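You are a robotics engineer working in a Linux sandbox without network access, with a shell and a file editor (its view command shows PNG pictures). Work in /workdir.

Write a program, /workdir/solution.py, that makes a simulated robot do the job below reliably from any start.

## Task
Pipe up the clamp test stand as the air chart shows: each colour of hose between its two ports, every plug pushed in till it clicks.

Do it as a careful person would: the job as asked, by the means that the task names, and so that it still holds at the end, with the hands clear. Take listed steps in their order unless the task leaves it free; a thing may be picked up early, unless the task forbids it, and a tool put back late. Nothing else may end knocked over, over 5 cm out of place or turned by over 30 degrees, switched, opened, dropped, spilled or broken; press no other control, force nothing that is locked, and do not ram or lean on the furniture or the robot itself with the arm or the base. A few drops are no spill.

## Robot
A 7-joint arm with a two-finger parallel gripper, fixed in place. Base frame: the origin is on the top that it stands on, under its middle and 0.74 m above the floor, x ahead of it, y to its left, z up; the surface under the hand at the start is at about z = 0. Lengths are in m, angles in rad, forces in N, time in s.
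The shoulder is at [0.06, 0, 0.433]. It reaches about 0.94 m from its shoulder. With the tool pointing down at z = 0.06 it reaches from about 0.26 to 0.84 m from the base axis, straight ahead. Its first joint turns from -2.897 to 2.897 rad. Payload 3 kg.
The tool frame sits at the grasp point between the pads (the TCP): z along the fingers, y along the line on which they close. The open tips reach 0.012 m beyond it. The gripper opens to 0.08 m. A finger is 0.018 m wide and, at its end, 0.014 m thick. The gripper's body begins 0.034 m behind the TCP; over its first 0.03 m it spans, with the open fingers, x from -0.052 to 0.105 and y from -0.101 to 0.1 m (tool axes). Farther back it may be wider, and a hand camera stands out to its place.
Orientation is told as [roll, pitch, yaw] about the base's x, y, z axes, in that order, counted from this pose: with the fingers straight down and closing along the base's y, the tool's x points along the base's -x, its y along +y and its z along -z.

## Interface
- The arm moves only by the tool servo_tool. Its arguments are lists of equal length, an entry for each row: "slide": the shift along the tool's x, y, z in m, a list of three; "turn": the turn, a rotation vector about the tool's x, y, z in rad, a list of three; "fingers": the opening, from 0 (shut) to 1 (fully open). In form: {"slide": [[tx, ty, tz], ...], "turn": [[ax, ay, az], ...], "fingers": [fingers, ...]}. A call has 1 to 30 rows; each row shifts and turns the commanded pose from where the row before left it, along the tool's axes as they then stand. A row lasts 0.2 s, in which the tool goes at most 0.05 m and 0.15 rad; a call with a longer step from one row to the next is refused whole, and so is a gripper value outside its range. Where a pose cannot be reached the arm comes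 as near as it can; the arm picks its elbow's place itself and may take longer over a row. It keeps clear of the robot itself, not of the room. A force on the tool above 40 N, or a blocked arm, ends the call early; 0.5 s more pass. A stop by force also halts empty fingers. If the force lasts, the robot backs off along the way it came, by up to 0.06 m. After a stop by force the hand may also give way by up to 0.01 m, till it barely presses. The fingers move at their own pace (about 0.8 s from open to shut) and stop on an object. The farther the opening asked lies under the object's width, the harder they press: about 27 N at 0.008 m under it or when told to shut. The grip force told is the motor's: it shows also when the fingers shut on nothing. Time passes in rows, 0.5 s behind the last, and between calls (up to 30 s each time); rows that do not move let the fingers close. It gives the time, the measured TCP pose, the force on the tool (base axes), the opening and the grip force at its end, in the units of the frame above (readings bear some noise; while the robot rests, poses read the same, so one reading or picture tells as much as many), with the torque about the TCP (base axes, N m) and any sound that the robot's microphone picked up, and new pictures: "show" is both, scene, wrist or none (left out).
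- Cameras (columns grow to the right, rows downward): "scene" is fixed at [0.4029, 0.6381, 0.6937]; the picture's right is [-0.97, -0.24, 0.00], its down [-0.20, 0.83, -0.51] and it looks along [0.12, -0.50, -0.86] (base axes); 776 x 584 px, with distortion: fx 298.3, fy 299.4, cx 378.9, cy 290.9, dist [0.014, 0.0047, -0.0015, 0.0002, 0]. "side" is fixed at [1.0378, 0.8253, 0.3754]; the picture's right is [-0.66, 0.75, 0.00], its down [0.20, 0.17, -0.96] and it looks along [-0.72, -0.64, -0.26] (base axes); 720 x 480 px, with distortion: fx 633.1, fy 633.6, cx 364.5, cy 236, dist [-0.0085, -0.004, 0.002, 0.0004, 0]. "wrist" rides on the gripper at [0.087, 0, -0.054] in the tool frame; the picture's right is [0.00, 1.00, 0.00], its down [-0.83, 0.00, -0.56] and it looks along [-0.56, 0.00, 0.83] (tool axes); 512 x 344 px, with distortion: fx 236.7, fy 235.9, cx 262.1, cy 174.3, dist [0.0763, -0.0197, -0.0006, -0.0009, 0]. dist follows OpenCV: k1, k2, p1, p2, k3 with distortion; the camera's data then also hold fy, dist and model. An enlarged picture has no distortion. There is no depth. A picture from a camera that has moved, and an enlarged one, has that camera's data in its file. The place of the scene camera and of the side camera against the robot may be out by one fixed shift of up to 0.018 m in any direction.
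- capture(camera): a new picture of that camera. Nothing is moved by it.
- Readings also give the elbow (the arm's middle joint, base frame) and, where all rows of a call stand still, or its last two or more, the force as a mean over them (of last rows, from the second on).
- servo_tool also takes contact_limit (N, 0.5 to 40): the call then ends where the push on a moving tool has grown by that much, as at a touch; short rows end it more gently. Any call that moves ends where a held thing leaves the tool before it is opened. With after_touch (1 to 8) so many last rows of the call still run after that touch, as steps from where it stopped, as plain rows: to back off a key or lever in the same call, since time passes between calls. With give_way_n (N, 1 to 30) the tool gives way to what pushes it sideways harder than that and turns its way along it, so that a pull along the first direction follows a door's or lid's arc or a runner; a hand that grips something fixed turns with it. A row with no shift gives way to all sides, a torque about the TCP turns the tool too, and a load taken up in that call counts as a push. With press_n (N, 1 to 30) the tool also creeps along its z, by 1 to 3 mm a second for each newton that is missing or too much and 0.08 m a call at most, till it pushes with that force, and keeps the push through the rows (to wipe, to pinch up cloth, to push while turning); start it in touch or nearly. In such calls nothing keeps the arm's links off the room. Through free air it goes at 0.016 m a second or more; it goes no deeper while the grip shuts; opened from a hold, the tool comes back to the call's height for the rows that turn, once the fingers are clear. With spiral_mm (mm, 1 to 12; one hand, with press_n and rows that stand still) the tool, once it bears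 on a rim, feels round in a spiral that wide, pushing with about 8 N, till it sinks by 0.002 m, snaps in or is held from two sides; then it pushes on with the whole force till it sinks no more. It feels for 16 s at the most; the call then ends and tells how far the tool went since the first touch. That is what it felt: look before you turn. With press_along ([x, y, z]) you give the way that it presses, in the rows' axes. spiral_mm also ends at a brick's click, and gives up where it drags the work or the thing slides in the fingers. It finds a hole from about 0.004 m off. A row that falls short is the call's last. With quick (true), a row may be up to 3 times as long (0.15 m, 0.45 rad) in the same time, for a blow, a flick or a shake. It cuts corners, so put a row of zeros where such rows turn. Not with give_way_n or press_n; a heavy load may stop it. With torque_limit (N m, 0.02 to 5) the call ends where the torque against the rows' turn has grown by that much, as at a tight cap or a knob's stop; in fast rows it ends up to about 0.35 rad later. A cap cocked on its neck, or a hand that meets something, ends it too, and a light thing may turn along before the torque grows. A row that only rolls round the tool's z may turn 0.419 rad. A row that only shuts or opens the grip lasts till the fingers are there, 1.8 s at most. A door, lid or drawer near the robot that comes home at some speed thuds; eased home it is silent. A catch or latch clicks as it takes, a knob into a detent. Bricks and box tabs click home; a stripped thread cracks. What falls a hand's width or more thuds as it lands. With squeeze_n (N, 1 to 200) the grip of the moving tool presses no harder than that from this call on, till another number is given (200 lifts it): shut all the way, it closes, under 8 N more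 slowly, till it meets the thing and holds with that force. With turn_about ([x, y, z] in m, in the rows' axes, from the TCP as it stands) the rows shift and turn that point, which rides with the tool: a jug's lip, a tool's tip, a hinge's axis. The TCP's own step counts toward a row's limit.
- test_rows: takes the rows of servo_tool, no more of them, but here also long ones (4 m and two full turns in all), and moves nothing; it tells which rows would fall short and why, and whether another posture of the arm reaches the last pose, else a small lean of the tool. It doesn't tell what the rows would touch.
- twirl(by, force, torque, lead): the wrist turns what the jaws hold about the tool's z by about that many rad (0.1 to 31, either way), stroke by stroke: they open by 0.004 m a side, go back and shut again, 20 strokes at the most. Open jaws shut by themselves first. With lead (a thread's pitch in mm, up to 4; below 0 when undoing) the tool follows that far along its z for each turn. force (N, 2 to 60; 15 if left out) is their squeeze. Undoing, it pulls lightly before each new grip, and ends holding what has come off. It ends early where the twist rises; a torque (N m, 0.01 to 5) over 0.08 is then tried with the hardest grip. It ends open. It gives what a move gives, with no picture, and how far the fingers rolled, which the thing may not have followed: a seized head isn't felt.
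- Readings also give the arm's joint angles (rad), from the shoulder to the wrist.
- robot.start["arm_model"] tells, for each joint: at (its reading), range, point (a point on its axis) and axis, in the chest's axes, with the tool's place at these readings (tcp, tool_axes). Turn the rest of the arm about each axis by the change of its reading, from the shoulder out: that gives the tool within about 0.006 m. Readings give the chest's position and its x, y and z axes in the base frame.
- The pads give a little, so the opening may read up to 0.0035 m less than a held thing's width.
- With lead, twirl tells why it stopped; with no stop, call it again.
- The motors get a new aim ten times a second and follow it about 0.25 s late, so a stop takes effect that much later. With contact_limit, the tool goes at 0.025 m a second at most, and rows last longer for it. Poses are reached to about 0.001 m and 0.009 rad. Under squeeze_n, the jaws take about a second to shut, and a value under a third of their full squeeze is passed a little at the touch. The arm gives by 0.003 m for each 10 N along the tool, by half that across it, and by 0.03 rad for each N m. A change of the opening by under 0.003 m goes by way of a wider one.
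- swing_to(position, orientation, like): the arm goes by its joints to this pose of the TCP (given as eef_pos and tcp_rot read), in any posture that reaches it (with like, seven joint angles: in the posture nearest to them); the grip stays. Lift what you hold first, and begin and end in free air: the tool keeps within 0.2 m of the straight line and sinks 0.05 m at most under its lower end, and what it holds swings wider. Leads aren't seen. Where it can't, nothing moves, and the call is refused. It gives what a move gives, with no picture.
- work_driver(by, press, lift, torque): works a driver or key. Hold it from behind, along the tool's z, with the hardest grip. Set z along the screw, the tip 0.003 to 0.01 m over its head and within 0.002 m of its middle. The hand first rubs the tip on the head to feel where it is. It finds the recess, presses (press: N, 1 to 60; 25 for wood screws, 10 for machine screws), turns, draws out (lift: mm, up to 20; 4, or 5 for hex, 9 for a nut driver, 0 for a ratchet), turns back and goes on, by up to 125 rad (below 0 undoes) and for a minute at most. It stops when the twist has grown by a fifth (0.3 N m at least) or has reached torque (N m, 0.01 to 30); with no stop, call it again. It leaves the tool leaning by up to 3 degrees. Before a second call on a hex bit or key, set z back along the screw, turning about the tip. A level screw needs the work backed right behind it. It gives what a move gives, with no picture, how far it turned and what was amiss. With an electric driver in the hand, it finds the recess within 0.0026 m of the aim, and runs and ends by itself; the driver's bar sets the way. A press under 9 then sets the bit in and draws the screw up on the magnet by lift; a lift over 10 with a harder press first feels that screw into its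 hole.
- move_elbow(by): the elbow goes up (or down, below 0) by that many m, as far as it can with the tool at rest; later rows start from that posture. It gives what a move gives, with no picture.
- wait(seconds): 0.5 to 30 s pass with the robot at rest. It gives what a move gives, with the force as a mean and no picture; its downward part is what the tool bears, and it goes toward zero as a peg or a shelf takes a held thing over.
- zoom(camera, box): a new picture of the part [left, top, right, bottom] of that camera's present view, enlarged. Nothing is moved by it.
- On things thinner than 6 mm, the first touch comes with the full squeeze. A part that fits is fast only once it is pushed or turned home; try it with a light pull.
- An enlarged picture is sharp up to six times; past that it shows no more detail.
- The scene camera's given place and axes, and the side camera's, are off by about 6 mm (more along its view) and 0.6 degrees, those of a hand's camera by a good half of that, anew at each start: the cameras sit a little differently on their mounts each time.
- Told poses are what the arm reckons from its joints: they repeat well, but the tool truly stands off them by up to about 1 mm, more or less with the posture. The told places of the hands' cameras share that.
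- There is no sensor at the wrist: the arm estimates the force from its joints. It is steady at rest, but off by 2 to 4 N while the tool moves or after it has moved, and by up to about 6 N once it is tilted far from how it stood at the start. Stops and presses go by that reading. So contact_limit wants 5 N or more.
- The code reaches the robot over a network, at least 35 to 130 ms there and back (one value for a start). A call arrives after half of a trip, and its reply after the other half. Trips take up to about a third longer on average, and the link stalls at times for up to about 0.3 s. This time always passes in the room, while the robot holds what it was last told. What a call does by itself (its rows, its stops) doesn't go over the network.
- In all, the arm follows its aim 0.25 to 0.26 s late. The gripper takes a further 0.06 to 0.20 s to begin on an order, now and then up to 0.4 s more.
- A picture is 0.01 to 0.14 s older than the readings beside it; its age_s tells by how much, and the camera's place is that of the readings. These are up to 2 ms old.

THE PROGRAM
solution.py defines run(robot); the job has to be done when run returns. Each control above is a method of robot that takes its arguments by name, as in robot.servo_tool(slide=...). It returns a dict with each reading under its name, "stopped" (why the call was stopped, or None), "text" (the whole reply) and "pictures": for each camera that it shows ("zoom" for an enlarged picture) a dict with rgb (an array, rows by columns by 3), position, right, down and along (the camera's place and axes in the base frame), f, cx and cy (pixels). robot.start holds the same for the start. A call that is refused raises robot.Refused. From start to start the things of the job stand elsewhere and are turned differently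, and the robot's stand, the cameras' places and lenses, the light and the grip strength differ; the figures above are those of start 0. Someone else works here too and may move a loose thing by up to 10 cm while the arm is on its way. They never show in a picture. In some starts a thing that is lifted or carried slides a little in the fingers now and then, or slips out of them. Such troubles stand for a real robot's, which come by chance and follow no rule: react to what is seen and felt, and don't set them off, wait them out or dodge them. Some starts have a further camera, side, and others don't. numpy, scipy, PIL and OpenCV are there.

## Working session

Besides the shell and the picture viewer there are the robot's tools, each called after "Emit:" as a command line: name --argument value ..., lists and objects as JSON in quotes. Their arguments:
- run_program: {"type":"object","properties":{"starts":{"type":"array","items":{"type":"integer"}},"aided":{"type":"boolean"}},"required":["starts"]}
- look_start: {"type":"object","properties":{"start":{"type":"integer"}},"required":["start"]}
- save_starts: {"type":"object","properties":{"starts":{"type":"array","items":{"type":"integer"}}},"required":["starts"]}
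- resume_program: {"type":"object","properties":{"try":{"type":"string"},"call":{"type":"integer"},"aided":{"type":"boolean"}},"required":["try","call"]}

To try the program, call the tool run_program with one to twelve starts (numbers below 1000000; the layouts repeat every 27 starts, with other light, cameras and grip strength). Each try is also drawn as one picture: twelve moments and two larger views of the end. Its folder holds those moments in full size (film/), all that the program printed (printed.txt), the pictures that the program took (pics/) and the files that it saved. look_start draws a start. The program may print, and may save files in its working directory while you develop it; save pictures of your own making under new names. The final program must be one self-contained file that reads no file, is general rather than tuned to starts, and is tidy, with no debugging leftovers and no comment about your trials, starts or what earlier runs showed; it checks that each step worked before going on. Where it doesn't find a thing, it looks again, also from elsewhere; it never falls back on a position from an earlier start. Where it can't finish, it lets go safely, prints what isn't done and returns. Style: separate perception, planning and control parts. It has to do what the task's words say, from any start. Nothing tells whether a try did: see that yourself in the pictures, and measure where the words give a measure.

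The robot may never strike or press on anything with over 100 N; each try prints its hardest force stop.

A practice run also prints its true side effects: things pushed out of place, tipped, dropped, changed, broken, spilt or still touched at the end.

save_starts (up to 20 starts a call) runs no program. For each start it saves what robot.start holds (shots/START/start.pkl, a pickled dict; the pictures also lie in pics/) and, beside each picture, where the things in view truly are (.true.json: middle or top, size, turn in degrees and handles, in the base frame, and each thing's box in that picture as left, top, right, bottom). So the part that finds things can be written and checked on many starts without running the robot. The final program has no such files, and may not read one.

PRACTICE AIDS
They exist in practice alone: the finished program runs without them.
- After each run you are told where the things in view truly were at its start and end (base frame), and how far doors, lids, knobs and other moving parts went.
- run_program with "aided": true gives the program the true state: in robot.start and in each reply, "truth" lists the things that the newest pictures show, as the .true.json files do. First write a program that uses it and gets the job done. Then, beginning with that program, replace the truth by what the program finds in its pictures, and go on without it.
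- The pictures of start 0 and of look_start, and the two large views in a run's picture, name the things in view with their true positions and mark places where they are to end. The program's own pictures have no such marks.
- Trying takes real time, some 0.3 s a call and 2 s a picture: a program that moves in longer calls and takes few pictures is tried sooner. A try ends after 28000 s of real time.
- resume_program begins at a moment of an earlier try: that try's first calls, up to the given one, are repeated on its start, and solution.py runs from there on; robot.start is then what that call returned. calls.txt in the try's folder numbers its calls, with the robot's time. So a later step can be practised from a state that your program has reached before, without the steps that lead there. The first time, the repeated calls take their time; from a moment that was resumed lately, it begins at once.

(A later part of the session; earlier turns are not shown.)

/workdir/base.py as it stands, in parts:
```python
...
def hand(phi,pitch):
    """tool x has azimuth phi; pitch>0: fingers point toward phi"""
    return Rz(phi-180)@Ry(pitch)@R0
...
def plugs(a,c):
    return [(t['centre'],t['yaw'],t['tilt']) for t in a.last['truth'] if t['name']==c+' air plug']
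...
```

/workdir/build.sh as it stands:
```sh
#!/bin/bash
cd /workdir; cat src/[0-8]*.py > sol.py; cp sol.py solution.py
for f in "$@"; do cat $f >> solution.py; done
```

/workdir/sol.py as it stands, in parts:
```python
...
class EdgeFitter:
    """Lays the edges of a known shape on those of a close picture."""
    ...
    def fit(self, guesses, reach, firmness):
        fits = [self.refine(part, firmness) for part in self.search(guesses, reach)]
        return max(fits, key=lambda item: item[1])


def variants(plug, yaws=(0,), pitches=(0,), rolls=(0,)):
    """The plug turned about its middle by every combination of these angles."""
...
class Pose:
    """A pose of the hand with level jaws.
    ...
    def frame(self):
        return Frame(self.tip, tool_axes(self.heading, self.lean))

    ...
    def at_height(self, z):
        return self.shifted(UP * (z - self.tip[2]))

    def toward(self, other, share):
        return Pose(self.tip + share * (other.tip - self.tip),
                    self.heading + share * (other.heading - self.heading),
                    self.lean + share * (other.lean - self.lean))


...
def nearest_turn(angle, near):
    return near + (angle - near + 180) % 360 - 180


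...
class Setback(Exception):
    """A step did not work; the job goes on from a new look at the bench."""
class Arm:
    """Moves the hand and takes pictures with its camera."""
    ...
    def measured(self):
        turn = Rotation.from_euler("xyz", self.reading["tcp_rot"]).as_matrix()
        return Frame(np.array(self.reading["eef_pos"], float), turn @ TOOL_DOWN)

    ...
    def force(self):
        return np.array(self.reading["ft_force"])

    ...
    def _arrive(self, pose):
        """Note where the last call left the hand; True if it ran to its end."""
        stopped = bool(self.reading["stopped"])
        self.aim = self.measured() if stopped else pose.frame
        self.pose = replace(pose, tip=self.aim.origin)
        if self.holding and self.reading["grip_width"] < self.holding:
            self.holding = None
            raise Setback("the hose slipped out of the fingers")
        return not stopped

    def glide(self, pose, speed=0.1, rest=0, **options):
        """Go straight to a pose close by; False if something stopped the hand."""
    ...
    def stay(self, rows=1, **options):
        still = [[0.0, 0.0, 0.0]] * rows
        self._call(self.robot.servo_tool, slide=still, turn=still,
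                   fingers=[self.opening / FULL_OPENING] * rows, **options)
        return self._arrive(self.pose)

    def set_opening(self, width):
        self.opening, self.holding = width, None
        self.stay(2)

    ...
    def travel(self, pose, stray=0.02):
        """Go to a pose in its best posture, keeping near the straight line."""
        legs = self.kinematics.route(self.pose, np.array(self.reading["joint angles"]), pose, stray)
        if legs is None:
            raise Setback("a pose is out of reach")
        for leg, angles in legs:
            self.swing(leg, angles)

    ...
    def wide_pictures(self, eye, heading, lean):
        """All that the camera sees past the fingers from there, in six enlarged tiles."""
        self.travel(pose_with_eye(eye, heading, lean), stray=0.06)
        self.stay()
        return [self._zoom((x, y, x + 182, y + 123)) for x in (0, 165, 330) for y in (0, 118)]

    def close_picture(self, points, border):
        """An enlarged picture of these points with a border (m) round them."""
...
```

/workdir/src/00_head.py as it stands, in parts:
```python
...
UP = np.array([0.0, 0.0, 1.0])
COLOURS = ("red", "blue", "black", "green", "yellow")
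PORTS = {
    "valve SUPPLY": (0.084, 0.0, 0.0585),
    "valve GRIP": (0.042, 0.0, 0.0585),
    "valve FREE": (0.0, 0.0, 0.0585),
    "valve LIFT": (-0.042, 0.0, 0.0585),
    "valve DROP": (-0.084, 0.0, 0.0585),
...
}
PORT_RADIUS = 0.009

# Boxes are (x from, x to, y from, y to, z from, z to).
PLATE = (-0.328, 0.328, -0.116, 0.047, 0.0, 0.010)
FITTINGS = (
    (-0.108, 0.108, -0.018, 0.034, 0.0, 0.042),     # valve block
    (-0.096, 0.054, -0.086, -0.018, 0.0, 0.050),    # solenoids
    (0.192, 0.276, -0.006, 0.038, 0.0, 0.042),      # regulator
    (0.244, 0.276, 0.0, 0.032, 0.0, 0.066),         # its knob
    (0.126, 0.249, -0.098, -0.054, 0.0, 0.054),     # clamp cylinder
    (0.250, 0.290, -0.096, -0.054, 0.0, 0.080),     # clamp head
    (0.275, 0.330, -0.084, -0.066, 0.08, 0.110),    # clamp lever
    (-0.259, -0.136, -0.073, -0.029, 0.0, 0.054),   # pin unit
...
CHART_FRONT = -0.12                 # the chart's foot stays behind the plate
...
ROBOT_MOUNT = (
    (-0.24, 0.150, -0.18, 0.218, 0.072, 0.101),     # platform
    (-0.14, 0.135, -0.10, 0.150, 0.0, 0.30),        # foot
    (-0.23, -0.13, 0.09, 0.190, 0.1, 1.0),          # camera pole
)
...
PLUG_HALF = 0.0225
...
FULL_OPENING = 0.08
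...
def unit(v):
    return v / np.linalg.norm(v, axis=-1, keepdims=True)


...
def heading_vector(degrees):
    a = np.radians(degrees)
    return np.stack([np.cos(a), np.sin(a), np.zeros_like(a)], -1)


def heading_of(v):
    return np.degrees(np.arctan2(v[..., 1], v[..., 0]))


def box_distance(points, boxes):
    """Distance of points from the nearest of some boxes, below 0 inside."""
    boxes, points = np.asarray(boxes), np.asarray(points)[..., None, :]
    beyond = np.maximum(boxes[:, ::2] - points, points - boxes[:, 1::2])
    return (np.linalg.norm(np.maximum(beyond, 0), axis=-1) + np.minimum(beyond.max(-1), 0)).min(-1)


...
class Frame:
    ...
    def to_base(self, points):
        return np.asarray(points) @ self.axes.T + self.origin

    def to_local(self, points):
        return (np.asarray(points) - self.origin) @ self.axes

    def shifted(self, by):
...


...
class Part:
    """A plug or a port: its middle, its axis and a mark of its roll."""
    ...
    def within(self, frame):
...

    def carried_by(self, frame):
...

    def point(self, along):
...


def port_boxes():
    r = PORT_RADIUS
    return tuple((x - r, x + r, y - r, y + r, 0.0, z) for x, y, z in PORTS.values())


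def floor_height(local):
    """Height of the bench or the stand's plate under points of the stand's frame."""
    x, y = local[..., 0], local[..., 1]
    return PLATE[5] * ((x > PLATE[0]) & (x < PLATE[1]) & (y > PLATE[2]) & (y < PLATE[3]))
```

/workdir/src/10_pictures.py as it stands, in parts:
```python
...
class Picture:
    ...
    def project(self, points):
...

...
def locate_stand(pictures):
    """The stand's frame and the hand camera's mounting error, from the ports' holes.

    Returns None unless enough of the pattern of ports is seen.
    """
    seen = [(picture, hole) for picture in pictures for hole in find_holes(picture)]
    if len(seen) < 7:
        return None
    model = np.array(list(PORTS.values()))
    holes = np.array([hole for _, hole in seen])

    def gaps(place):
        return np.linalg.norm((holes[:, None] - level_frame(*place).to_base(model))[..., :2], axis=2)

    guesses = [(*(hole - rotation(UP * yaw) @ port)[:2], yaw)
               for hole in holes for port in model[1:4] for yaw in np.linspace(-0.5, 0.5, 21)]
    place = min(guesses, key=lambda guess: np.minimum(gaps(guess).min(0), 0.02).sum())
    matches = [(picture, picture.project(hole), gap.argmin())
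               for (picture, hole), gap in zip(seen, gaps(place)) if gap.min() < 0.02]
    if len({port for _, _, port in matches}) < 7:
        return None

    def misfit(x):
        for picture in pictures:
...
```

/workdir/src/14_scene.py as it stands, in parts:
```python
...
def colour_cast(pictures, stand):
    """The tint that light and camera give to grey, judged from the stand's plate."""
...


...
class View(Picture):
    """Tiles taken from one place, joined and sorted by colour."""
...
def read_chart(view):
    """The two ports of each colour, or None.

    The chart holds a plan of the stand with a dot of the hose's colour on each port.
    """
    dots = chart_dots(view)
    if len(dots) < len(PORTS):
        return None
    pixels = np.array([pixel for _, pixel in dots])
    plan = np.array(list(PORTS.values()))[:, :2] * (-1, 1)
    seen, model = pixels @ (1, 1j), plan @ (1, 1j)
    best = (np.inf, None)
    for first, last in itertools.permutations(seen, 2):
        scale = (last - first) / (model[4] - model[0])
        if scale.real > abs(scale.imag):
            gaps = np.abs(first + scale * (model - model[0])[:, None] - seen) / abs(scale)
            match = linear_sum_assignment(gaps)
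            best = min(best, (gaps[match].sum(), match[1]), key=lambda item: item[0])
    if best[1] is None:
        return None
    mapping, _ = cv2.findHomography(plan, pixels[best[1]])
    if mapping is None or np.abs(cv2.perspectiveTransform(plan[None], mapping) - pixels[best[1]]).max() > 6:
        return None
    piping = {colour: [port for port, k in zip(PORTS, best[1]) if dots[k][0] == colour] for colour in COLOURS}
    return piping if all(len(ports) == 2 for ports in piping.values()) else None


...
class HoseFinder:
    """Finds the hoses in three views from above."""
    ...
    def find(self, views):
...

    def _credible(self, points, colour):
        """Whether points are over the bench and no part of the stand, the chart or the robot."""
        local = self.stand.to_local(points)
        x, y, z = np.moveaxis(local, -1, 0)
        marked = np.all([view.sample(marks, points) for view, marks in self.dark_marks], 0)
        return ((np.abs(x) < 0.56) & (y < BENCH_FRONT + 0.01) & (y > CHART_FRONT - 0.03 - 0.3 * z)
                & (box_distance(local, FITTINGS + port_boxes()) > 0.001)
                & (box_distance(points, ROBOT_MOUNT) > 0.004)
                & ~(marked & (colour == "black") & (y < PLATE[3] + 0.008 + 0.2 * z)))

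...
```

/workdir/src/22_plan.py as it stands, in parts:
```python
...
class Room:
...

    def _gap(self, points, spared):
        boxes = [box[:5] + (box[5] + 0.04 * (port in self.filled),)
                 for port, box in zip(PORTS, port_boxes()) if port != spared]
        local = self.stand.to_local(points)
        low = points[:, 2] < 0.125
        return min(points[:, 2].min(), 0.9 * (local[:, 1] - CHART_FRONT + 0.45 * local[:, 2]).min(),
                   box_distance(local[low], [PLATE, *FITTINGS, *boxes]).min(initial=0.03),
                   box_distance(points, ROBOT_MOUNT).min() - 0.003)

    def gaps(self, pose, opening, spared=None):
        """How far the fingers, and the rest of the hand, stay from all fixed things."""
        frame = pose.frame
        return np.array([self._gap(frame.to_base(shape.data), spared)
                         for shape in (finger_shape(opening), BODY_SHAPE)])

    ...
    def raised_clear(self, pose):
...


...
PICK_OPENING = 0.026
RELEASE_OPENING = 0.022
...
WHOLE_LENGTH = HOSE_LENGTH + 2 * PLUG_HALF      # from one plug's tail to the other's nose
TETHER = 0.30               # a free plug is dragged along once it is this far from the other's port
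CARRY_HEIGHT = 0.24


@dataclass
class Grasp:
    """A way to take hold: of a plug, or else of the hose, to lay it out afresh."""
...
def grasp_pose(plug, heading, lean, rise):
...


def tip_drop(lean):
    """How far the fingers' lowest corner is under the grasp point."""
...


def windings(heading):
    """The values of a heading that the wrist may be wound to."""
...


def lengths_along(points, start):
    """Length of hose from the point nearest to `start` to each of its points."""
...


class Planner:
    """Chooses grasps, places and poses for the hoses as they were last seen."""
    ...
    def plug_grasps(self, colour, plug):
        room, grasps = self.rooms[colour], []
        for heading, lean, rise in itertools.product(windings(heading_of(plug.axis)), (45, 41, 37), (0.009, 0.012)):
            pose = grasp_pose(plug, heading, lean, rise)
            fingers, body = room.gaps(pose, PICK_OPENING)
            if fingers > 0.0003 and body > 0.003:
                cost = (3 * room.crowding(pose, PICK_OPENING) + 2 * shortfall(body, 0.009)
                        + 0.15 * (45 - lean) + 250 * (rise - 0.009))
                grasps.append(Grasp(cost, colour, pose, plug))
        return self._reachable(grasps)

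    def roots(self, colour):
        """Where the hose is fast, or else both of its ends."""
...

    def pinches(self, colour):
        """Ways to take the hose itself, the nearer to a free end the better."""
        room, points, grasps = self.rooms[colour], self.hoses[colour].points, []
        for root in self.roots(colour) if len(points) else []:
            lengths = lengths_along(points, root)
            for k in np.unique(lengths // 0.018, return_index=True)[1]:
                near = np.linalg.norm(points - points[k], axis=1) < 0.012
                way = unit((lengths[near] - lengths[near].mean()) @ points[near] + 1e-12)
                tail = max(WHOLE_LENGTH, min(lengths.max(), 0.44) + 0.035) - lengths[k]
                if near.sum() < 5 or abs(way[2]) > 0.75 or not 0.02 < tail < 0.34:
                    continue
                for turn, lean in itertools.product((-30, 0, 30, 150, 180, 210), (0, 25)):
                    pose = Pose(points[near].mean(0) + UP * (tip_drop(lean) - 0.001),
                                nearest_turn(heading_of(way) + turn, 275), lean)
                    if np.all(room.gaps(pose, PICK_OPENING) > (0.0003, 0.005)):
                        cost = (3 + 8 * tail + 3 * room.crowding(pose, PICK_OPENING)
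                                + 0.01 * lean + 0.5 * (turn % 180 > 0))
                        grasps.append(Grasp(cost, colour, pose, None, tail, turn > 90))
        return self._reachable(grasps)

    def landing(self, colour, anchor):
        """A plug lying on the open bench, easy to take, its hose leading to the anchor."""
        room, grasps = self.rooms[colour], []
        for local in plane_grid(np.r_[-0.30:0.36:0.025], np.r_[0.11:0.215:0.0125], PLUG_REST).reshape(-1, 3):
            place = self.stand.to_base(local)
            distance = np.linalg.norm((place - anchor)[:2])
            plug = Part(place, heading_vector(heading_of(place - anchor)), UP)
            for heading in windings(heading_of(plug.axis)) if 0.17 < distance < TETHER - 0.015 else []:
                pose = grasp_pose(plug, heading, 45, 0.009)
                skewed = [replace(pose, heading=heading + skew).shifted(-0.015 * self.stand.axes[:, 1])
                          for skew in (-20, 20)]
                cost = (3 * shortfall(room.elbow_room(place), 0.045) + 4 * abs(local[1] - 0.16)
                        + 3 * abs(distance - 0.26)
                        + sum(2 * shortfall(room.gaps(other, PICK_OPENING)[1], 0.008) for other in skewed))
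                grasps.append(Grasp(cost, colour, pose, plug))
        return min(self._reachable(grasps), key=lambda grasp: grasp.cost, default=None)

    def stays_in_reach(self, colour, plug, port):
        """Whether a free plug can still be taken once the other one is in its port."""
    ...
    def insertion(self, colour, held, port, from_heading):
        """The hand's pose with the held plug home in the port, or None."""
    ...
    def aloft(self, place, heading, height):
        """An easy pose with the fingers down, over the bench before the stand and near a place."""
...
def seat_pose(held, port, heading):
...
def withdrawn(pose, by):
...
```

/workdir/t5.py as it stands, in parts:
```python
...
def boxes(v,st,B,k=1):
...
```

View /workdir/v/a.png

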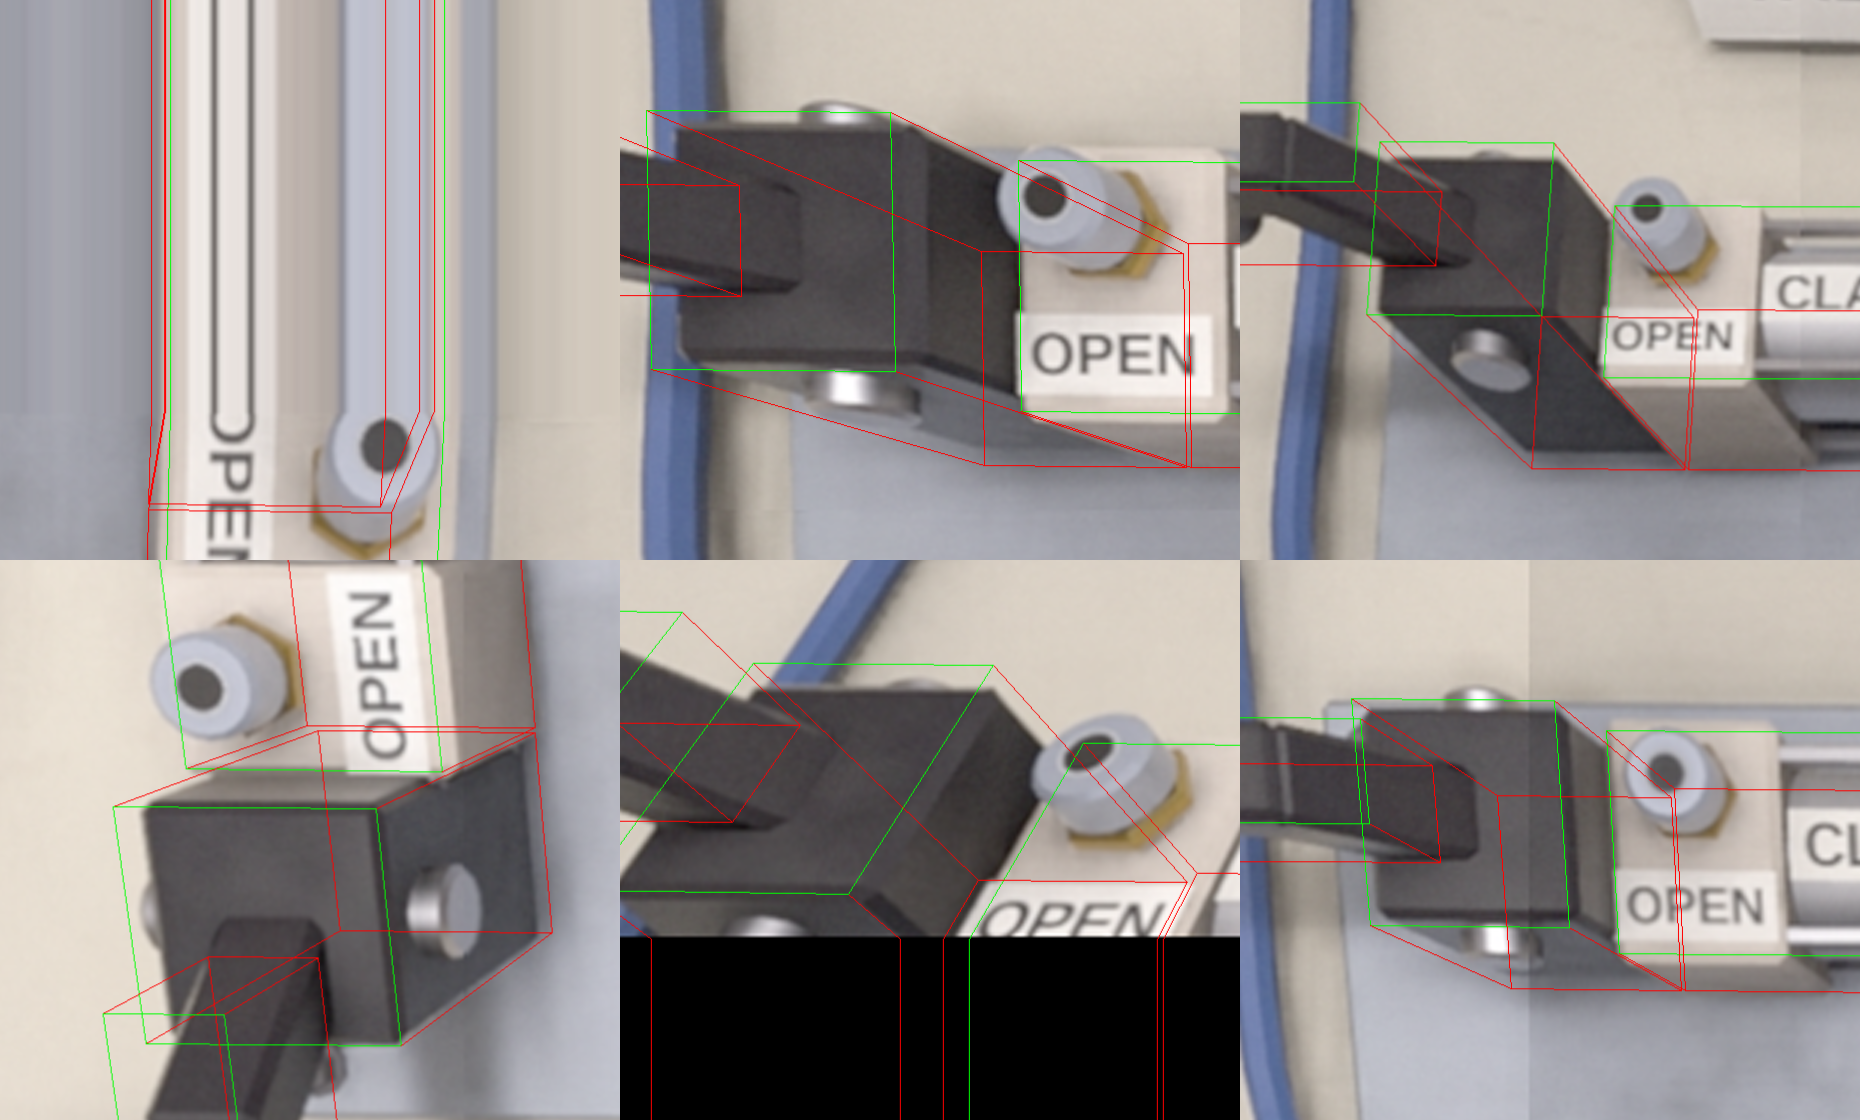

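```bash
cd /workdir && python - <<'E'
s=open('src/00_head.py').read()
s=s.replace("(0.126, 0.249, -0.098, -0.054, 0.0, 0.054)","(0.126, 0.249, -0.099, -0.053, 0.0, 0.054)").replace("(0.250, 0.290, -0.096, -0.054, 0.0, 0.080)","(0.249, 0.290, -0.096, -0.056, 0.0, 0.078)").replace("(0.275, 0.330, -0.084, -0.066, 0.08, 0.110)","(0.270, 0.330, -0.085, -0.067, 0.07, 0.110)")
s=s.replace('''def port_boxes():
    r = PORT_RADIUS
    return tuple((x - r, x + r, y - r, y + r, 0.0, z) for x, y, z in PORTS.values())
''','''def post_distance(points, tops):
    """Distance of points from the nearest of some posts as thick as a port."""
    offset = np.asarray(points)[..., None, :] - tops
    sideways = np.hypot(offset[..., 0], offset[..., 1]) - PORT_RADIUS
    return np.hypot(np.maximum(sideways, 0), np.maximum(offset[..., 2], 0)).min(-1)
''')
s=s.replace("PORT_RADIUS = 0.009\n",'''PORT_TOPS = np.array(list(PORTS.values()))
PORT_RADIUS = 0.009
# A plug in the first of these ports leaves the hand little room at the second.
CROWDS = {"clamp CLOSE": "clamp OPEN", "pin unit UP": "pin unit DOWN"}
''')
s=s.replace('''    boxes, points = np.asarray(boxes), np.asarray(points)[..., None, :]
    beyond = np.maximum(boxes[:, ::2] - points, points - boxes[:, 1::2])
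    return (np.linalg.norm(np.maximum(beyond, 0), axis=-1) + np.minimum(beyond.max(-1), 0)).min(-1)
''','''    x, y, z = np.moveaxis(np.asarray(points), -1, 0).copy()
    return np.sqrt(np.min([(x - x.clip(x0, x1)) ** 2 + (y - y.clip(y0, y1)) ** 2 + (z - z.clip(z0, z1)) ** 2
                           for x0, x1, y0, y1, z0, z1 in boxes], axis=0))
''').replace("some boxes, below 0 inside.","some boxes.")
a=s.index('def floor_height');s=s[:a]
open('src/00_head.py','w').write(s)
s=open('src/10_pictures.py').read()
s=s.replace("    model = np.array(list(PORTS.values()))\n","").replace("to_base(model)","to_base(PORT_TOPS)").replace("in model[1:4]","in PORT_TOPS[1:4]")
open('src/10_pictures.py','w').write(s)
s=open('src/14_scene.py').read()
s=s.replace("np.array(list(PORTS.values()))","PORT_TOPS").replace("& (box_distance(local, FITTINGS + port_boxes()) > 0.001)","& (box_distance(local, FITTINGS) > 0.001) & (post_distance(local, PORT_TOPS) > 0.001)")
open('src/14_scene.py','w').write(s)
s=open('src/22_plan.py').read()
a=s.index("    def _gap(self");b=s.index("    def gaps(self")
s=s[:a]+'''    def _gap(self, points, spared):
        tops = [top + UP * 0.036 * (port in self.filled) for port, top in PORTS.items() if port != spared]
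        local = self.stand.to_local(points)
        low = points[:, 2] < 0.125
        gaps = (points[:, 2], 0.9 * (local[:, 1] - CHART_FRONT + 0.45 * local[:, 2]),
                box_distance(local[low], (PLATE,) + FITTINGS), post_distance(local[low], tops),
                box_distance(points, ROBOT_MOUNT) - 0.002)
        return min(gap.min(initial=0.03) for gap in gaps)

'''+s[b:]
s=s.replace('''        for heading, lean, rise in itertools.product(windings(heading_of(plug.axis)), (45, 41, 37), (0.009, 0.012)):
            pose = grasp_pose(plug, heading, lean, rise)''','''        for heading, skew, lean, rise in itertools.product(
                windings(heading_of(plug.axis)), (0, -12, 12), (45, 41, 37), (0.009, 0.012)):
            pose = grasp_pose(plug, heading + skew, lean, rise)''')
s=s.replace("+ 0.15 * (45 - lean) + 250","+ 0.07 * abs(skew) + 0.15 * (45 - lean) + 250")
s=s.replace('''    def landing(self''','''    def next_grasp(self, piping, tried):
        """The best grasp to go on with, shunning those `tried` in vain; None if there is none.

        A hose that is begun is finished first, and upper hoses go before lower ones.
        """
        counts = {colour: len(hose.ports) for colour, hose in self.hoses.items()}
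        due = [c for c in COLOURS if counts[c] == 1] or [c for c in COLOURS if counts[c] == 0]
        empty = set(PORTS) - self.rooms[due[0]].filled

        def turn(colour):
            return (3 * sum(counts[other] == 0 for other in self.hoses[colour].under)
                    + 12 * any(CROWDS.get(port) in empty for port in piping[colour]))

        def cost(grasp):
            alike = [other for other in tried
                     if other.colour == grasp.colour and (other.plug is None) == (grasp.plug is None)]
            return grasp.cost + turn(grasp.colour) + sum(
                0.7 + 1.5 * (np.linalg.norm(other.pose.tip - grasp.pose.tip) < 0.015) for other in alike)

        grasps = [grasp for colour in due for plug in self.hoses[colour].plugs
                  for grasp in self.plug_grasps(colour, plug)]
        for colour in sorted(due, key=turn):
            if min(map(cost, grasps), default=np.inf) > PINCH_COST + turn(colour):
                grasps += self.pinches(colour)
        return min(grasps, key=cost, default=None)

    def landing(self''')
s=s.replace("cost = (3 + 8 * tail","cost = (PINCH_COST + 8 * tail").replace("CARRY_HEIGHT = 0.24\n","CARRY_HEIGHT = 0.24\nPINCH_COST = 3.0\n")
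open('src/22_plan.py','w').write(s)
E
cat > src/32_job.py <<'E'
# Places for the camera: (eye, heading, lean), about the searched spot or in the stand's frame.
SEARCH_VIEWS = (((-0.12, 0.0, 0.42), 180, 20), ((0.0, 0.04, 0.42), 270, 32), ((0.16, -0.02, 0.42), 360, 24))
CHART_VIEWS = (((0.0, 0.10, 0.36), 270, 78), ((0.10, 0.06, 0.34), 265, 75), ((-0.08, 0.06, 0.34), 275, 75))
BENCH_VIEWS = (((-0.09, 0.03, 0.52), 270, 22), ((0.09, 0.03, 0.52), 270, 22), ((0.0, 0.21, 0.52), 270, 40))
MOST_STEPS = 40


class Job:
    """Runs the whole job, one grasp at a time, with a new look before each."""

    def __init__(self, robot):
        self.arm = Arm(robot)
        self.stand = self.cast = self.piping = self.finder = self.planner = None
        self.latched = set()        # ports whose plug has clicked in
        self.tried = []             # grasps that brought no plug home since the last one did
        self.held = None            # the plug in the hand, in the tool's frame

    # ---- looking ------------------------------------------------------------

    def find_stand(self):
        for side in (15, -15, 45, -45, 0, 30):
            spot = 0.47 * heading_vector(float(side))
            pictures = [picture for eye, heading, lean in SEARCH_VIEWS
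                        for picture in self.arm.wide_pictures(spot + eye, heading, lean)]
            found = locate_stand(pictures)
            if found:
                self.stand, self.arm.mount = found
                self.cast = colour_cast(pictures, self.stand)
                self.finder = HoseFinder(self.stand)
                return
        raise Setback("the test stand was not found")

    def view(self, eye, heading, lean):
        return View(self.arm.wide_pictures(self.stand.to_base(eye), heading, lean), self.cast)

    def find_piping(self):
        for place in CHART_VIEWS:
            self.piping = read_chart(self.view(*place))
            if self.piping:
                return
        raise Setback("the air chart could not be read")

    def survey(self, shift=(0.0, 0.0, 0.0)):
        hoses = self.finder.find([self.view(np.add(eye, shift), *turn) for eye, *turn in BENCH_VIEWS])
        for colour, hose in hoses.items():
            latched = self.latched & set(self.piping[colour])
            if len(hose.plugs) + len(latched) > 2:
                self.latched -= latched - hose.ports
            hose.ports = self.latched & latched
            hose.plugs = hose.plugs[:2 - len(hose.ports)]
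        self.planner = Planner(self.arm.kinematics, self.stand, hoses)

    def examine_lying(self, plug):
        """The exact pose of a plug under the hand."""
        picture = self.arm.close_picture(plug.point(np.array([-PLUG_HALF, PLUG_HALF])), 0.012)
        guesses = variants(plug, range(-15, 16, 3), (0,), (0, 30))
        plug, quality = EdgeFitter(picture, plug_edges).fit(guesses, 0.009, (50, 50, 400, 20, 20, 3))
        if quality < 0.45:
            raise Setback("the plug is not where it was seen")
        return plug

    def examine_held(self, picture=None):
        """Measure anew how the plug sits in the fingers."""
        plug = self.held.carried_by(self.arm.aim)
        picture = picture or self.arm.close_picture(plug.point(np.array([-PLUG_HALF, PLUG_HALF])), 0.006)
        guesses = variants(plug, (0,), range(-24, 25, 8), (0, 15, 30, 45))
        plug, quality = EdgeFitter(picture, plug_edges).fit(guesses, 0.008, (100, 100, 100, 8, 8, 8))
        if quality < 0.4:
            raise Setback("the plug is not properly in the fingers")
        self.held = plug.within(self.arm.aim)

    # ---- taking and laying --------------------------------------------------

    def approach(self, pose, height):
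        self.arm.travel(pose.at_height(max(0.2, pose.tip[2] + 0.1)), stray=0.04)
        self.arm.travel(pose.shifted(UP * height), stray=0.005)

    def take_plug(self, grasp):
        arm = self.arm
        self.approach(grasp.pose, 0.04)
        arm.set_opening(0.05)
        plug = self.examine_lying(grasp.plug)
        options = [other for other in self.planner.plug_grasps(grasp.colour, plug)
                   if abs(other.pose.heading - grasp.pose.heading) < 45]
        if not options:
            raise Setback("there is no room to take the plug")
        pose = min(options, key=lambda other: other.cost).pose
        arm.opening = PICK_OPENING
        arm.glide(pose.shifted(UP * 0.02), speed=0.05)
        if not arm.glide(pose, speed=0.02, contact_limit=10) and arm.aim.origin[2] > pose.tip[2] + 0.004:
            raise Setback("something is in the way of the fingers")
        arm.set_opening(0.0)
        if not 0.0115 < arm.reading["grip_width"] < 0.0175:
            raise Setback("the fingers did not close on one plug")
        arm.holding = 0.008
        self.held = plug.within(arm.aim)
        self.held = Part(self.held.centre * (1, 0, 1), unit(self.held.axis * (1, 0, 1)),
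                         unit(np.cross((0, 1, 0), self.held.axis)))
        arm.glide(arm.pose.shifted(UP * 0.07), speed=0.06, rest=1)
        self.examine_held()

    def take_hose(self, grasp):
        arm = self.arm
        self.approach(grasp.pose, 0.04)
        arm.opening = PICK_OPENING
        arm.glide(grasp.pose.shifted(UP * 0.015), speed=0.04)
        arm.glide(grasp.pose.at_height(max(grasp.pose.tip[2] - 0.005, tip_drop(grasp.pose.lean))),
                  speed=0.012, contact_limit=7)
        arm.set_opening(0.0)
        if arm.reading["grip_width"] < 0.001:
            raise Setback("the fingers missed the hose")
        arm.holding = 0.0008
        arm.glide(arm.pose.shifted(UP * 0.04), speed=0.06)

    def hang_over(self, landing, heading, tail, tether=None):
        """Lift the free end, and lower it till its plug touches the bench at the landing place."""
        spot = landing.plug.point(PLUG_HALF)
        poses = [self.planner.aloft(self.arm.pose.tip, self.arm.pose.heading, max(tail + 0.04, 0.16)),
                 self.planner.aloft(spot, heading, max(tail + 0.04, 0.16))]
        for pose in poses:
            self.arm.travel(tether(pose) if tether else pose)

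    def lay_out(self, grasp, port, heading):
        """Lift the hose by the held plug and lay it with its other plug on the open bench."""
        arm, planner = self.arm, self.planner
        landing = planner.landing(grasp.colour, planner.port(port))
        points = planner.hoses[grasp.colour].points
        if landing is None or len(points) == 0:
            return
        far_end = points[lengths_along(points, grasp.pose.tip).argmax()]
        arm.travel(planner.aloft(0.3 * arm.pose.tip + 0.7 * far_end, arm.pose.heading, WHOLE_LENGTH + 0.05))
        over = planner.aloft(landing.plug.point(PLUG_HALF), heading, WHOLE_LENGTH + 0.05)
        over = over.shifted(0.025 * heading_vector(over.heading))
        arm.travel(over)
        arm.stay(5)
        arm.glide(over.at_height(WHOLE_LENGTH + 0.012), speed=0.04)
        arm.glide(over.shifted(-0.13 * landing.plug.axis).at_height(0.33), speed=0.08)

    def put_down(self, grasp):
        """Lay the held end of a hose on the open bench and let go."""
        arm, planner = self.arm, self.planner
        root = max(planner.roots(grasp.colour), key=lambda place: np.linalg.norm(place - grasp.pose.tip))
        landing = planner.landing(grasp.colour, root)
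        if landing is None:
            raise Setback("there is no place to lay the plug")
        reach = 0.88 * (WHOLE_LENGTH - grasp.tail) - 0.03 if planner.hoses[grasp.colour].ports else np.inf

        def tether(pose):
            offset = pose.tip - root
            return replace(pose, tip=root + offset * min(1, reach / np.linalg.norm(offset)))

        heading = nearest_turn(landing.pose.heading + 180 * grasp.backward, 275)
        self.hang_over(landing, heading, grasp.tail, tether)
        place = landing.plug.point(PLUG_HALF - grasp.tail) + UP * 0.015
        low = planner.rooms[grasp.colour].raised_clear(tether(Pose(place, arm.pose.heading, grasp.pose.lean)))
        arm.travel(low.at_height(max(low.tip[2], 0.12)))
        arm.glide(low, speed=0.06)
        self.let_go()

    def let_go(self):
        arm = self.arm
        self.held = None
        arm.set_opening(RELEASE_OPENING)
        arm.glide(withdrawn(arm.pose, 0.03), speed=0.04)
        arm.glide(withdrawn(arm.pose, 0.03).shifted(UP * 0.05))
        arm.opening = FULL_OPENING
        arm.glide(arm.pose.at_height(max(arm.pose.tip[2], 0.28)), speed=0.15)

    # ---- plugging in --------------------------------------------------------

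    def carry_to(self, seat):
        """Bring the held plug over its port, winding the wrist with the fingers down."""
        arm = self.arm
        start = arm.pose
        for share in (0.25, 0.75) if abs(seat.heading - start.heading) > 120 else (0.5,):
            between = start.toward(seat, share)
            arm.travel(self.planner.aloft(between.tip, between.heading, max(CARRY_HEIGHT, start.tip[2] - 0.05)))
        arm.travel(seat.at_height(0.2))
        arm.travel(seat.shifted(UP * 0.024), stray=0.003)

    def sight(self, port, heading):
        """From a picture of both plug and port, the pose that seats the one in the other."""
        arm = self.arm
        arm.stay()
        top = Part(self.planner.port(port), UP, heading_vector(heading))
        picture = arm.close_picture(np.array([top.point(-0.012), arm.aim.to_base(self.held.point(-PLUG_HALF))]), 0.003)
        self.examine_held(picture)
        seen, quality = EdgeFitter(picture, port_edges).fit([top], 0.004, (1200, 1200, 1200, 1e4, 1e4, 1e4))
        return seat_pose(self.held, (seen if quality > 0.5 else top).centre, heading)

    def enter(self, seat):
        """Lower the plug's stem into the hole; False if it meets the rim."""
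        arm = self.arm
        arm.glide(seat.shifted(UP * 0.016), speed=0.02, rest=1)
        arm.glide(seat.shifted(UP * 0.007), speed=0.008, contact_limit=9)
        return arm.measured().origin[2] < seat.tip[2] + 0.0095

    def push_home(self, seat):
        arm = self.arm
        for extra in (0.002, 0.004, 0.006, 0.008):
            arm.glide(seat.shifted(UP * -extra), speed=0.008)
            if arm.clicked or arm.force[2] > 22:
                break
        arm.glide(seat, speed=0.01)
        return arm.clicked

    def plug_in(self, grasp):
        arm, planner, colour = self.arm, self.planner, grasp.colour
        port = max(set(self.piping[colour]) - self.latched, key=list(PORTS).index)
        seat = planner.insertion(colour, self.held, port, arm.pose.heading)
        if seat is None:
            raise Setback("held like this, the plug cannot be brought to its port")
        hose = planner.hoses[colour]
        others = [plug for plug in hose.plugs if plug is not grasp.plug]
        if not hose.ports and (hose.under or not others or not planner.stays_in_reach(colour, others[0], port)):
            self.lay_out(grasp, port, seat.heading)
        self.carry_to(seat)
        arm.clicked = False
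        for _ in range(3):
            seat = self.sight(port, seat.heading)
            if self.enter(seat) and self.push_home(seat):
                self.latched.add(port)
                self.tried.clear()
                self.let_go()
                return
            arm.glide(seat.shifted(UP * 0.024), speed=0.02)
        raise Setback(f"the {colour} plug did not go into {port}")

    # ---- the whole job ------------------------------------------------------

    def recover(self, grasp):
        try:
            if self.arm.holding:
                self.arm.glide(self.arm.pose.at_height(max(self.arm.pose.tip[2], 0.18)))
                self.put_down(grasp)
                return
        except Setback as setback:
            print(f"While laying the {grasp.colour} hose down: {setback}.")
        self.let_go()

    def work(self):
        self.find_stand()
        self.find_piping()
        for _ in range(MOST_STEPS):
            self.survey()
            if len(self.latched) == len(PORTS):
                return
            grasp = self.planner.next_grasp(self.piping, self.tried)
            if grasp is None:
                raise Setback("no hose that is still to do can be taken")
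            self.tried.append(grasp)
            try:
                if grasp.plug:
                    self.take_plug(grasp)
                    self.plug_in(grasp)
                else:
                    self.take_hose(grasp)
                    self.put_down(grasp)
            except Setback as setback:
                print(f"With the {grasp.colour} hose: {setback}.")
                self.recover(grasp)


def run(robot):
    job = Job(robot)
    try:
        job.work()
    except Setback as setback:
        print(f"Stopped: {setback}.")
    missing = [port for port in PORTS if port not in job.latched]
    print(f"Not done: no plug in {', '.join(missing)}." if missing else "All ten plugs have clicked in.")
E
cat > tails/debug.py <<'E'


# ---- debug tail
import pickle, time, traceback, os
np.set_printoptions(precision=4, suppress=True, linewidth=250)
_F = open('log.txt', 'w'); _N = [0]; _J = []; _CALLS=[0]
def _log(*a):
    print('%6.1f c%d' % (_J[0].arm.reading['time_s'] if _J else 0, _CALLS[0]), *a, file=_F); _F.flush()
def _pd(p): return dict(rgb=cv2.imencode('.png', p.rgb.astype(np.uint8))[1], f=p.f, cx=p.middle[0], cy=p.middle[1], position=p.told.origin, right=p.told.axes[:, 0], down=p.told.axes[:, 1], along=p.told.axes[:, 2])
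def _fmt(x):
    if isinstance(x, Pose): return 'Pose(%s h%.0f l%.1f)' % (x.tip, x.heading, x.lean)
    if isinstance(x, Part): return 'Part(%s %s)' % (x.centre, x.axis.round(3))
    if isinstance(x, Grasp): return 'Grasp(%.1f %s %s %s tail %.2f)' % (x.cost, x.colour, _fmt(x.pose), 'plug' if x.plug else 'PINCH', x.tail)
    if isinstance(x, tuple): return ' '.join(_fmt(y) for y in x)
    if isinstance(x, (float, np.floating)): return '%.3f' % x
    if isinstance(x, (dict, list, Picture)) or callable(x): return '.'
    return str(x)
def _wrap(cls, name, before=False):
    f = getattr(cls, name)
    def g(self, *a, **k):
        if before: _log('>', name, _fmt(a))
        try: r = f(self, *a, **k)
        except Setback as e:
            _log('!!', name, e); raise
        if not before: _log('<', name, _fmt(a), '->', _fmt(r))
        return r
    setattr(cls, name, g)
for _n in ['take_plug', 'take_hose', 'lay_out', 'put_down', 'let_go', 'carry_to', 'recover', 'plug_in']: _wrap(Job, _n, True)
for _n in ['sight', 'enter', 'push_home']: _wrap(Job, _n)
for _n in ['next_grasp', 'landing', 'insertion']: _wrap(Planner, _n)
_call0 = Arm._call
def _call(self, control, **k):
    _CALLS[0]+=1
    _call0(self, control, **k); r = self.reading; m = self.measured()
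    _log('   ', 'swing' if 'like' in k else 'servo', r['eef_pos'], 'h%.0f l%.0f' % (heading_of(m.axes[:, 1]) + 90, np.degrees(np.arcsin(m.axes[2, 0]))), 'F', r['ft_force'], 'w', r['grip_width'], r['finger_force'], 'STOP ' + str(r['stopped'])[:150] if r['stopped'] else '', *[l for l in r['text'].splitlines() if 'heard' in l or 'short' in l or 'reach' in l])
Arm._call = _call
_zoom0=Arm._zoom
def _zoom(self,box):
    _CALLS[0]+=1; return _zoom0(self,box)
Arm._zoom=_zoom
_fit0 = EdgeFitter.fit
def _fit(self, guesses, *a):
    part, q = _fit0(self, guesses, *a); p = self.picture; _N[0] += 1; arm = _J[0].arm
    im = p.rgb.astype(np.uint8)[:, :, ::-1].copy()
    for u, v in p.project(self.edges_of(part, p.eye)):
        m = (u + v) / 2; cv2.line(im, tuple(np.int32((u + m) * 8)), tuple(np.int32((v + m) * 8)), (255, 0, 255), 1, cv2.LINE_AA, 4)
    cv2.putText(im, '%d t%.0f q%.2f' % (_N[0], arm.reading['time_s'], q), (5, 20), 0, .6, (0, 255, 255), 2)
    cv2.imwrite('f%03d.jpg' % _N[0], im)
    h = part.within(arm.aim)
    _log('fit', _N[0], self.edges_of.__name__, 'q%.2f' % q, _fmt(part), 'moved', (part.centre - guesses[0].centre) * 1000, 'tool', (h.centre * 1000).round(1), 'ang %.1f %.1f' % (np.degrees(np.arctan2(h.axis[0], h.axis[2])), np.degrees(h.axis[1])))
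    pickle.dump(dict(pic=_pd(p), mount=arm.mount, kind=self.edges_of.__name__, part=vars(part), guess=vars(guesses[len(guesses)//2]), q=q, aim=vars(arm.aim), holding=arm.holding), open('f%03d.pkl' % _N[0], 'wb'))
    return part, q
EdgeFitter.fit = _fit
_T = []; _wide0 = Arm.wide_pictures
def _wide(self, *a):
    _T.append(_wide0(self, *a)); del _T[:-3]; return _T[-1]
Arm.wide_pictures = _wide
_find0 = HoseFinder.find; _S = [0]
def _find(self, views):
    H = _find0(self, views); v = views[-1]; _S[0] += 1
    BGR = dict(red=(0, 0, 255), blue=(255, 80, 0), black=(255, 0, 255), green=(0, 255, 0), yellow=(0, 255, 255))
    im = v.rgb[:, :, ::-1].astype(np.uint8).copy()
    cv2.putText(im, '%d t%.0f' % (_S[0], _J[0].arm.reading['time_s']), (160, 60), 0, 1.2, (0, 0, 255), 3)
    cv2.imwrite('r%02d.jpg' % _S[0], im)
    for c, h in H.items():
        for p, u in zip(h.points[::2], v.project(h.points[::2])): cv2.circle(im, tuple(np.int32(u)), 1, BGR[c], 1)
        for p in h.plugs:
            a, b = v.project(p.point(np.array([-.015, .0225]))); cv2.arrowedLine(im, tuple(np.int32(a)), tuple(np.int32(b)), (255, 255, 255), 2)
        _log('survey', _S[0], c, len(h.points), h.ports or '', h.under or '', *['%s h%.0f t%.0f' % (p.centre.round(3), heading_of(p.axis), np.degrees(np.arcsin(p.axis[2]))) for p in h.plugs])
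    cv2.imwrite('s%02d.jpg' % _S[0], im)
    pickle.dump(dict(tiles=[[_pd(p) for p in t] for t in _T], mount=_J[0].arm.mount, stand=vars(self.stand), cast=_J[0].cast, latched=set(_J[0].latched)), open('s%02d.pkl' % _S[0], 'wb'))
    return H
HoseFinder.find = _find
_init0 = Job.__init__
def _init(self, robot):
    _init0(self, robot); _J.append(self)
Job.__init__ = _init
MOST_STEPS = 16
E
./build.sh tails/debug.py; df -h /workdir | tail -1; du -sh runs
```

```text
/dev/vda        252G  2.1G   80G   3% /
422M	runs
```

Emit:
run_program --starts '[0,26]'

```text
start 0: the program ran to its end; ended at 267 s after 263 calls; force stops 6, the hardest at 60 N; side effects: air hose black is still touched; picture: runs/008_start0/film.png
truly, at the start (base frame, m): green air hose middle [0.388, 0.358, 0.004]; green air plug middle [0.609, 0.367, 0.007], turned -87.0 degrees; green air plug middle [0.168, 0.343, 0.007], turned -87.0 degrees; black air hose middle [0.412, 0.282, 0.004]; black air plug middle [0.629, 0.319, 0.007], turned -80.0 degrees; black air plug middle [0.196, 0.238, 0.007], turned -79.0 degrees; red air hose middle [0.339, 0.302, 0.004]; red air plug middle [0.559, 0.32, 0.007], turned -85.0 degrees; red air plug middle [0.119, 0.289, 0.007], turned -86.0 degrees; yellow air hose middle [0.54, 0.242, 0.004]; yellow air plug middle [0.761, 0.243, 0.007], turned -89.0 degrees; yellow air plug middle [0.32, 0.234, 0.007], turned -88.0 degrees; blue air hose middle [0.301, 0.217, 0.004]; blue air plug middle [0.522, 0.211, 0.007], turned -92.0 degrees; blue air plug middle [0.081, 0.23, 0.007], turned -93.0 degrees
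truly, at the end (base frame, m): green air hose middle [0.388, 0.358, 0.004]; green air plug middle [0.609, 0.367, 0.007], turned -87.0 degrees; green air plug middle [0.168, 0.343, 0.007], turned -87.0 degrees; black air hose middle [0.698, 0.116, 0.147]; black air plug middle [0.666, 0.041, 0.081], turned 39.0 degrees; black air plug middle [0.649, 0.173, 0.169], turned -17.0 degrees; red air hose middle [0.339, 0.302, 0.004]; red air plug middle [0.559, 0.32, 0.007], turned -85.0 degrees; red air plug middle [0.119, 0.289, 0.007], turned -86.0 degrees; yellow air hose middle [0.541, 0.243, 0.004]; yellow air plug middle [0.76, 0.238, 0.007], turned -98.0 degrees; yellow air plug middle [0.32, 0.234, 0.007], turned -88.0 degrees; blue air hose middle [0.301, 0.219, 0.004]; blue air plug middle [0.521, 0.226, 0.007], turned -83.0 degrees; blue air plug middle [0.081, 0.23, 0.007], turned -93.0 degrees; air chart middle [0.446, -0.106, 0.133], turned -180.0 degrees
With the black hose: the hose slipped out of the fingers.
With the black hose: the hose slipped out of the fingers.
With the black hose: the arm was stopped on its way.
While laying the black hose down: the arm was stopped on its way.
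Stopped: the arm was stopped on its way.
Not done: no plug in valve SUPPLY, valve GRIP, valve FREE, valve LIFT, valve DROP, regulator AIR, clamp CLOSE, pin unit UP, pin unit DOWN.

start 26: the program ran to its end; ended at 754 s after 767 calls; force stops 0; side effects: none; picture: runs/008_start26/film.png
truly, at the start (base frame, m): green air hose middle [0.486, 0.392, 0.004]; green air plug middle [0.704, 0.368, 0.007], turned -88.0 degrees; green air plug middle [0.267, 0.41, 0.007], turned -95.0 degrees; black air hose middle [0.502, 0.378, 0.004]; black air plug middle [0.718, 0.41, 0.007], turned -89.0 degrees; black air plug middle [0.284, 0.344, 0.007], turned -85.0 degrees; red air hose middle [0.508, 0.265, 0.007]; red air plug middle [0.723, 0.308, 0.007], turned -86.0 degrees; red air plug middle [0.306, 0.18, 0.017], turned -58.0 degrees; yellow air hose middle [0.624, 0.295, 0.004]; yellow air plug middle [0.844, 0.291, 0.007], turned -91.0 degrees; yellow air plug middle [0.403, 0.296, 0.007], turned -90.0 degrees; blue air hose middle [0.408, 0.271, 0.004]; blue air plug middle [0.628, 0.254, 0.007], turned -94.0 degrees; blue air plug middle [0.188, 0.292, 0.007], turned -93.0 degrees; air chart middle [0.392, -0.084, 0.133], turned 177.0 degrees
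truly, at the end (base frame, m): green air hose middle [0.345, 0.115, 0.163]; green air plug middle [0.327, 0.116, 0.08], turned -40.0 degrees; green air plug middle [0.438, 0.177, 0.069], turned 157.0 degrees; black air hose middle [0.688, 0.09, 0.067]; black air plug middle [0.669, 0.25, 0.008], turned -178.0 degrees; black air plug middle [0.712, 0.091, 0.08], turned 65.0 degrees; red air hose middle [0.508, 0.265, 0.007]; red air plug middle [0.722, 0.309, 0.007], turned -88.0 degrees; red air plug middle [0.306, 0.181, 0.017], turned -58.0 degrees; yellow air hose middle [0.292, 0.195, 0.111]; yellow air plug middle [0.238, 0.116, 0.08], turned -65.0 degrees; yellow air plug middle [0.396, 0.177, 0.068], turned -148.0 degrees; blue air hose middle [0.403, 0.267, 0.004]; blue air plug middle [0.623, 0.254, 0.007], turned -95.0 degrees; blue air plug middle [0.182, 0.269, 0.007], turned -89.0 degrees; air chart middle [0.392, -0.084, 0.133], turned 177.0 degrees
With the yellow hose: there is no room to take the plug.
With the black hose: the plug is not where it was seen.
With the black hose: the fingers missed the hose.
With the yellow hose: a move was refused (it found no way there; nothing moved).
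With the yellow hose: a pose is out of reach.
While laying the yellow hose down: a pose is out of reach.
With the black hose: the fingers missed the hose.
Not done: no plug in valve SUPPLY, valve GRIP, valve FREE, regulator AIR, clamp CLOSE.
```

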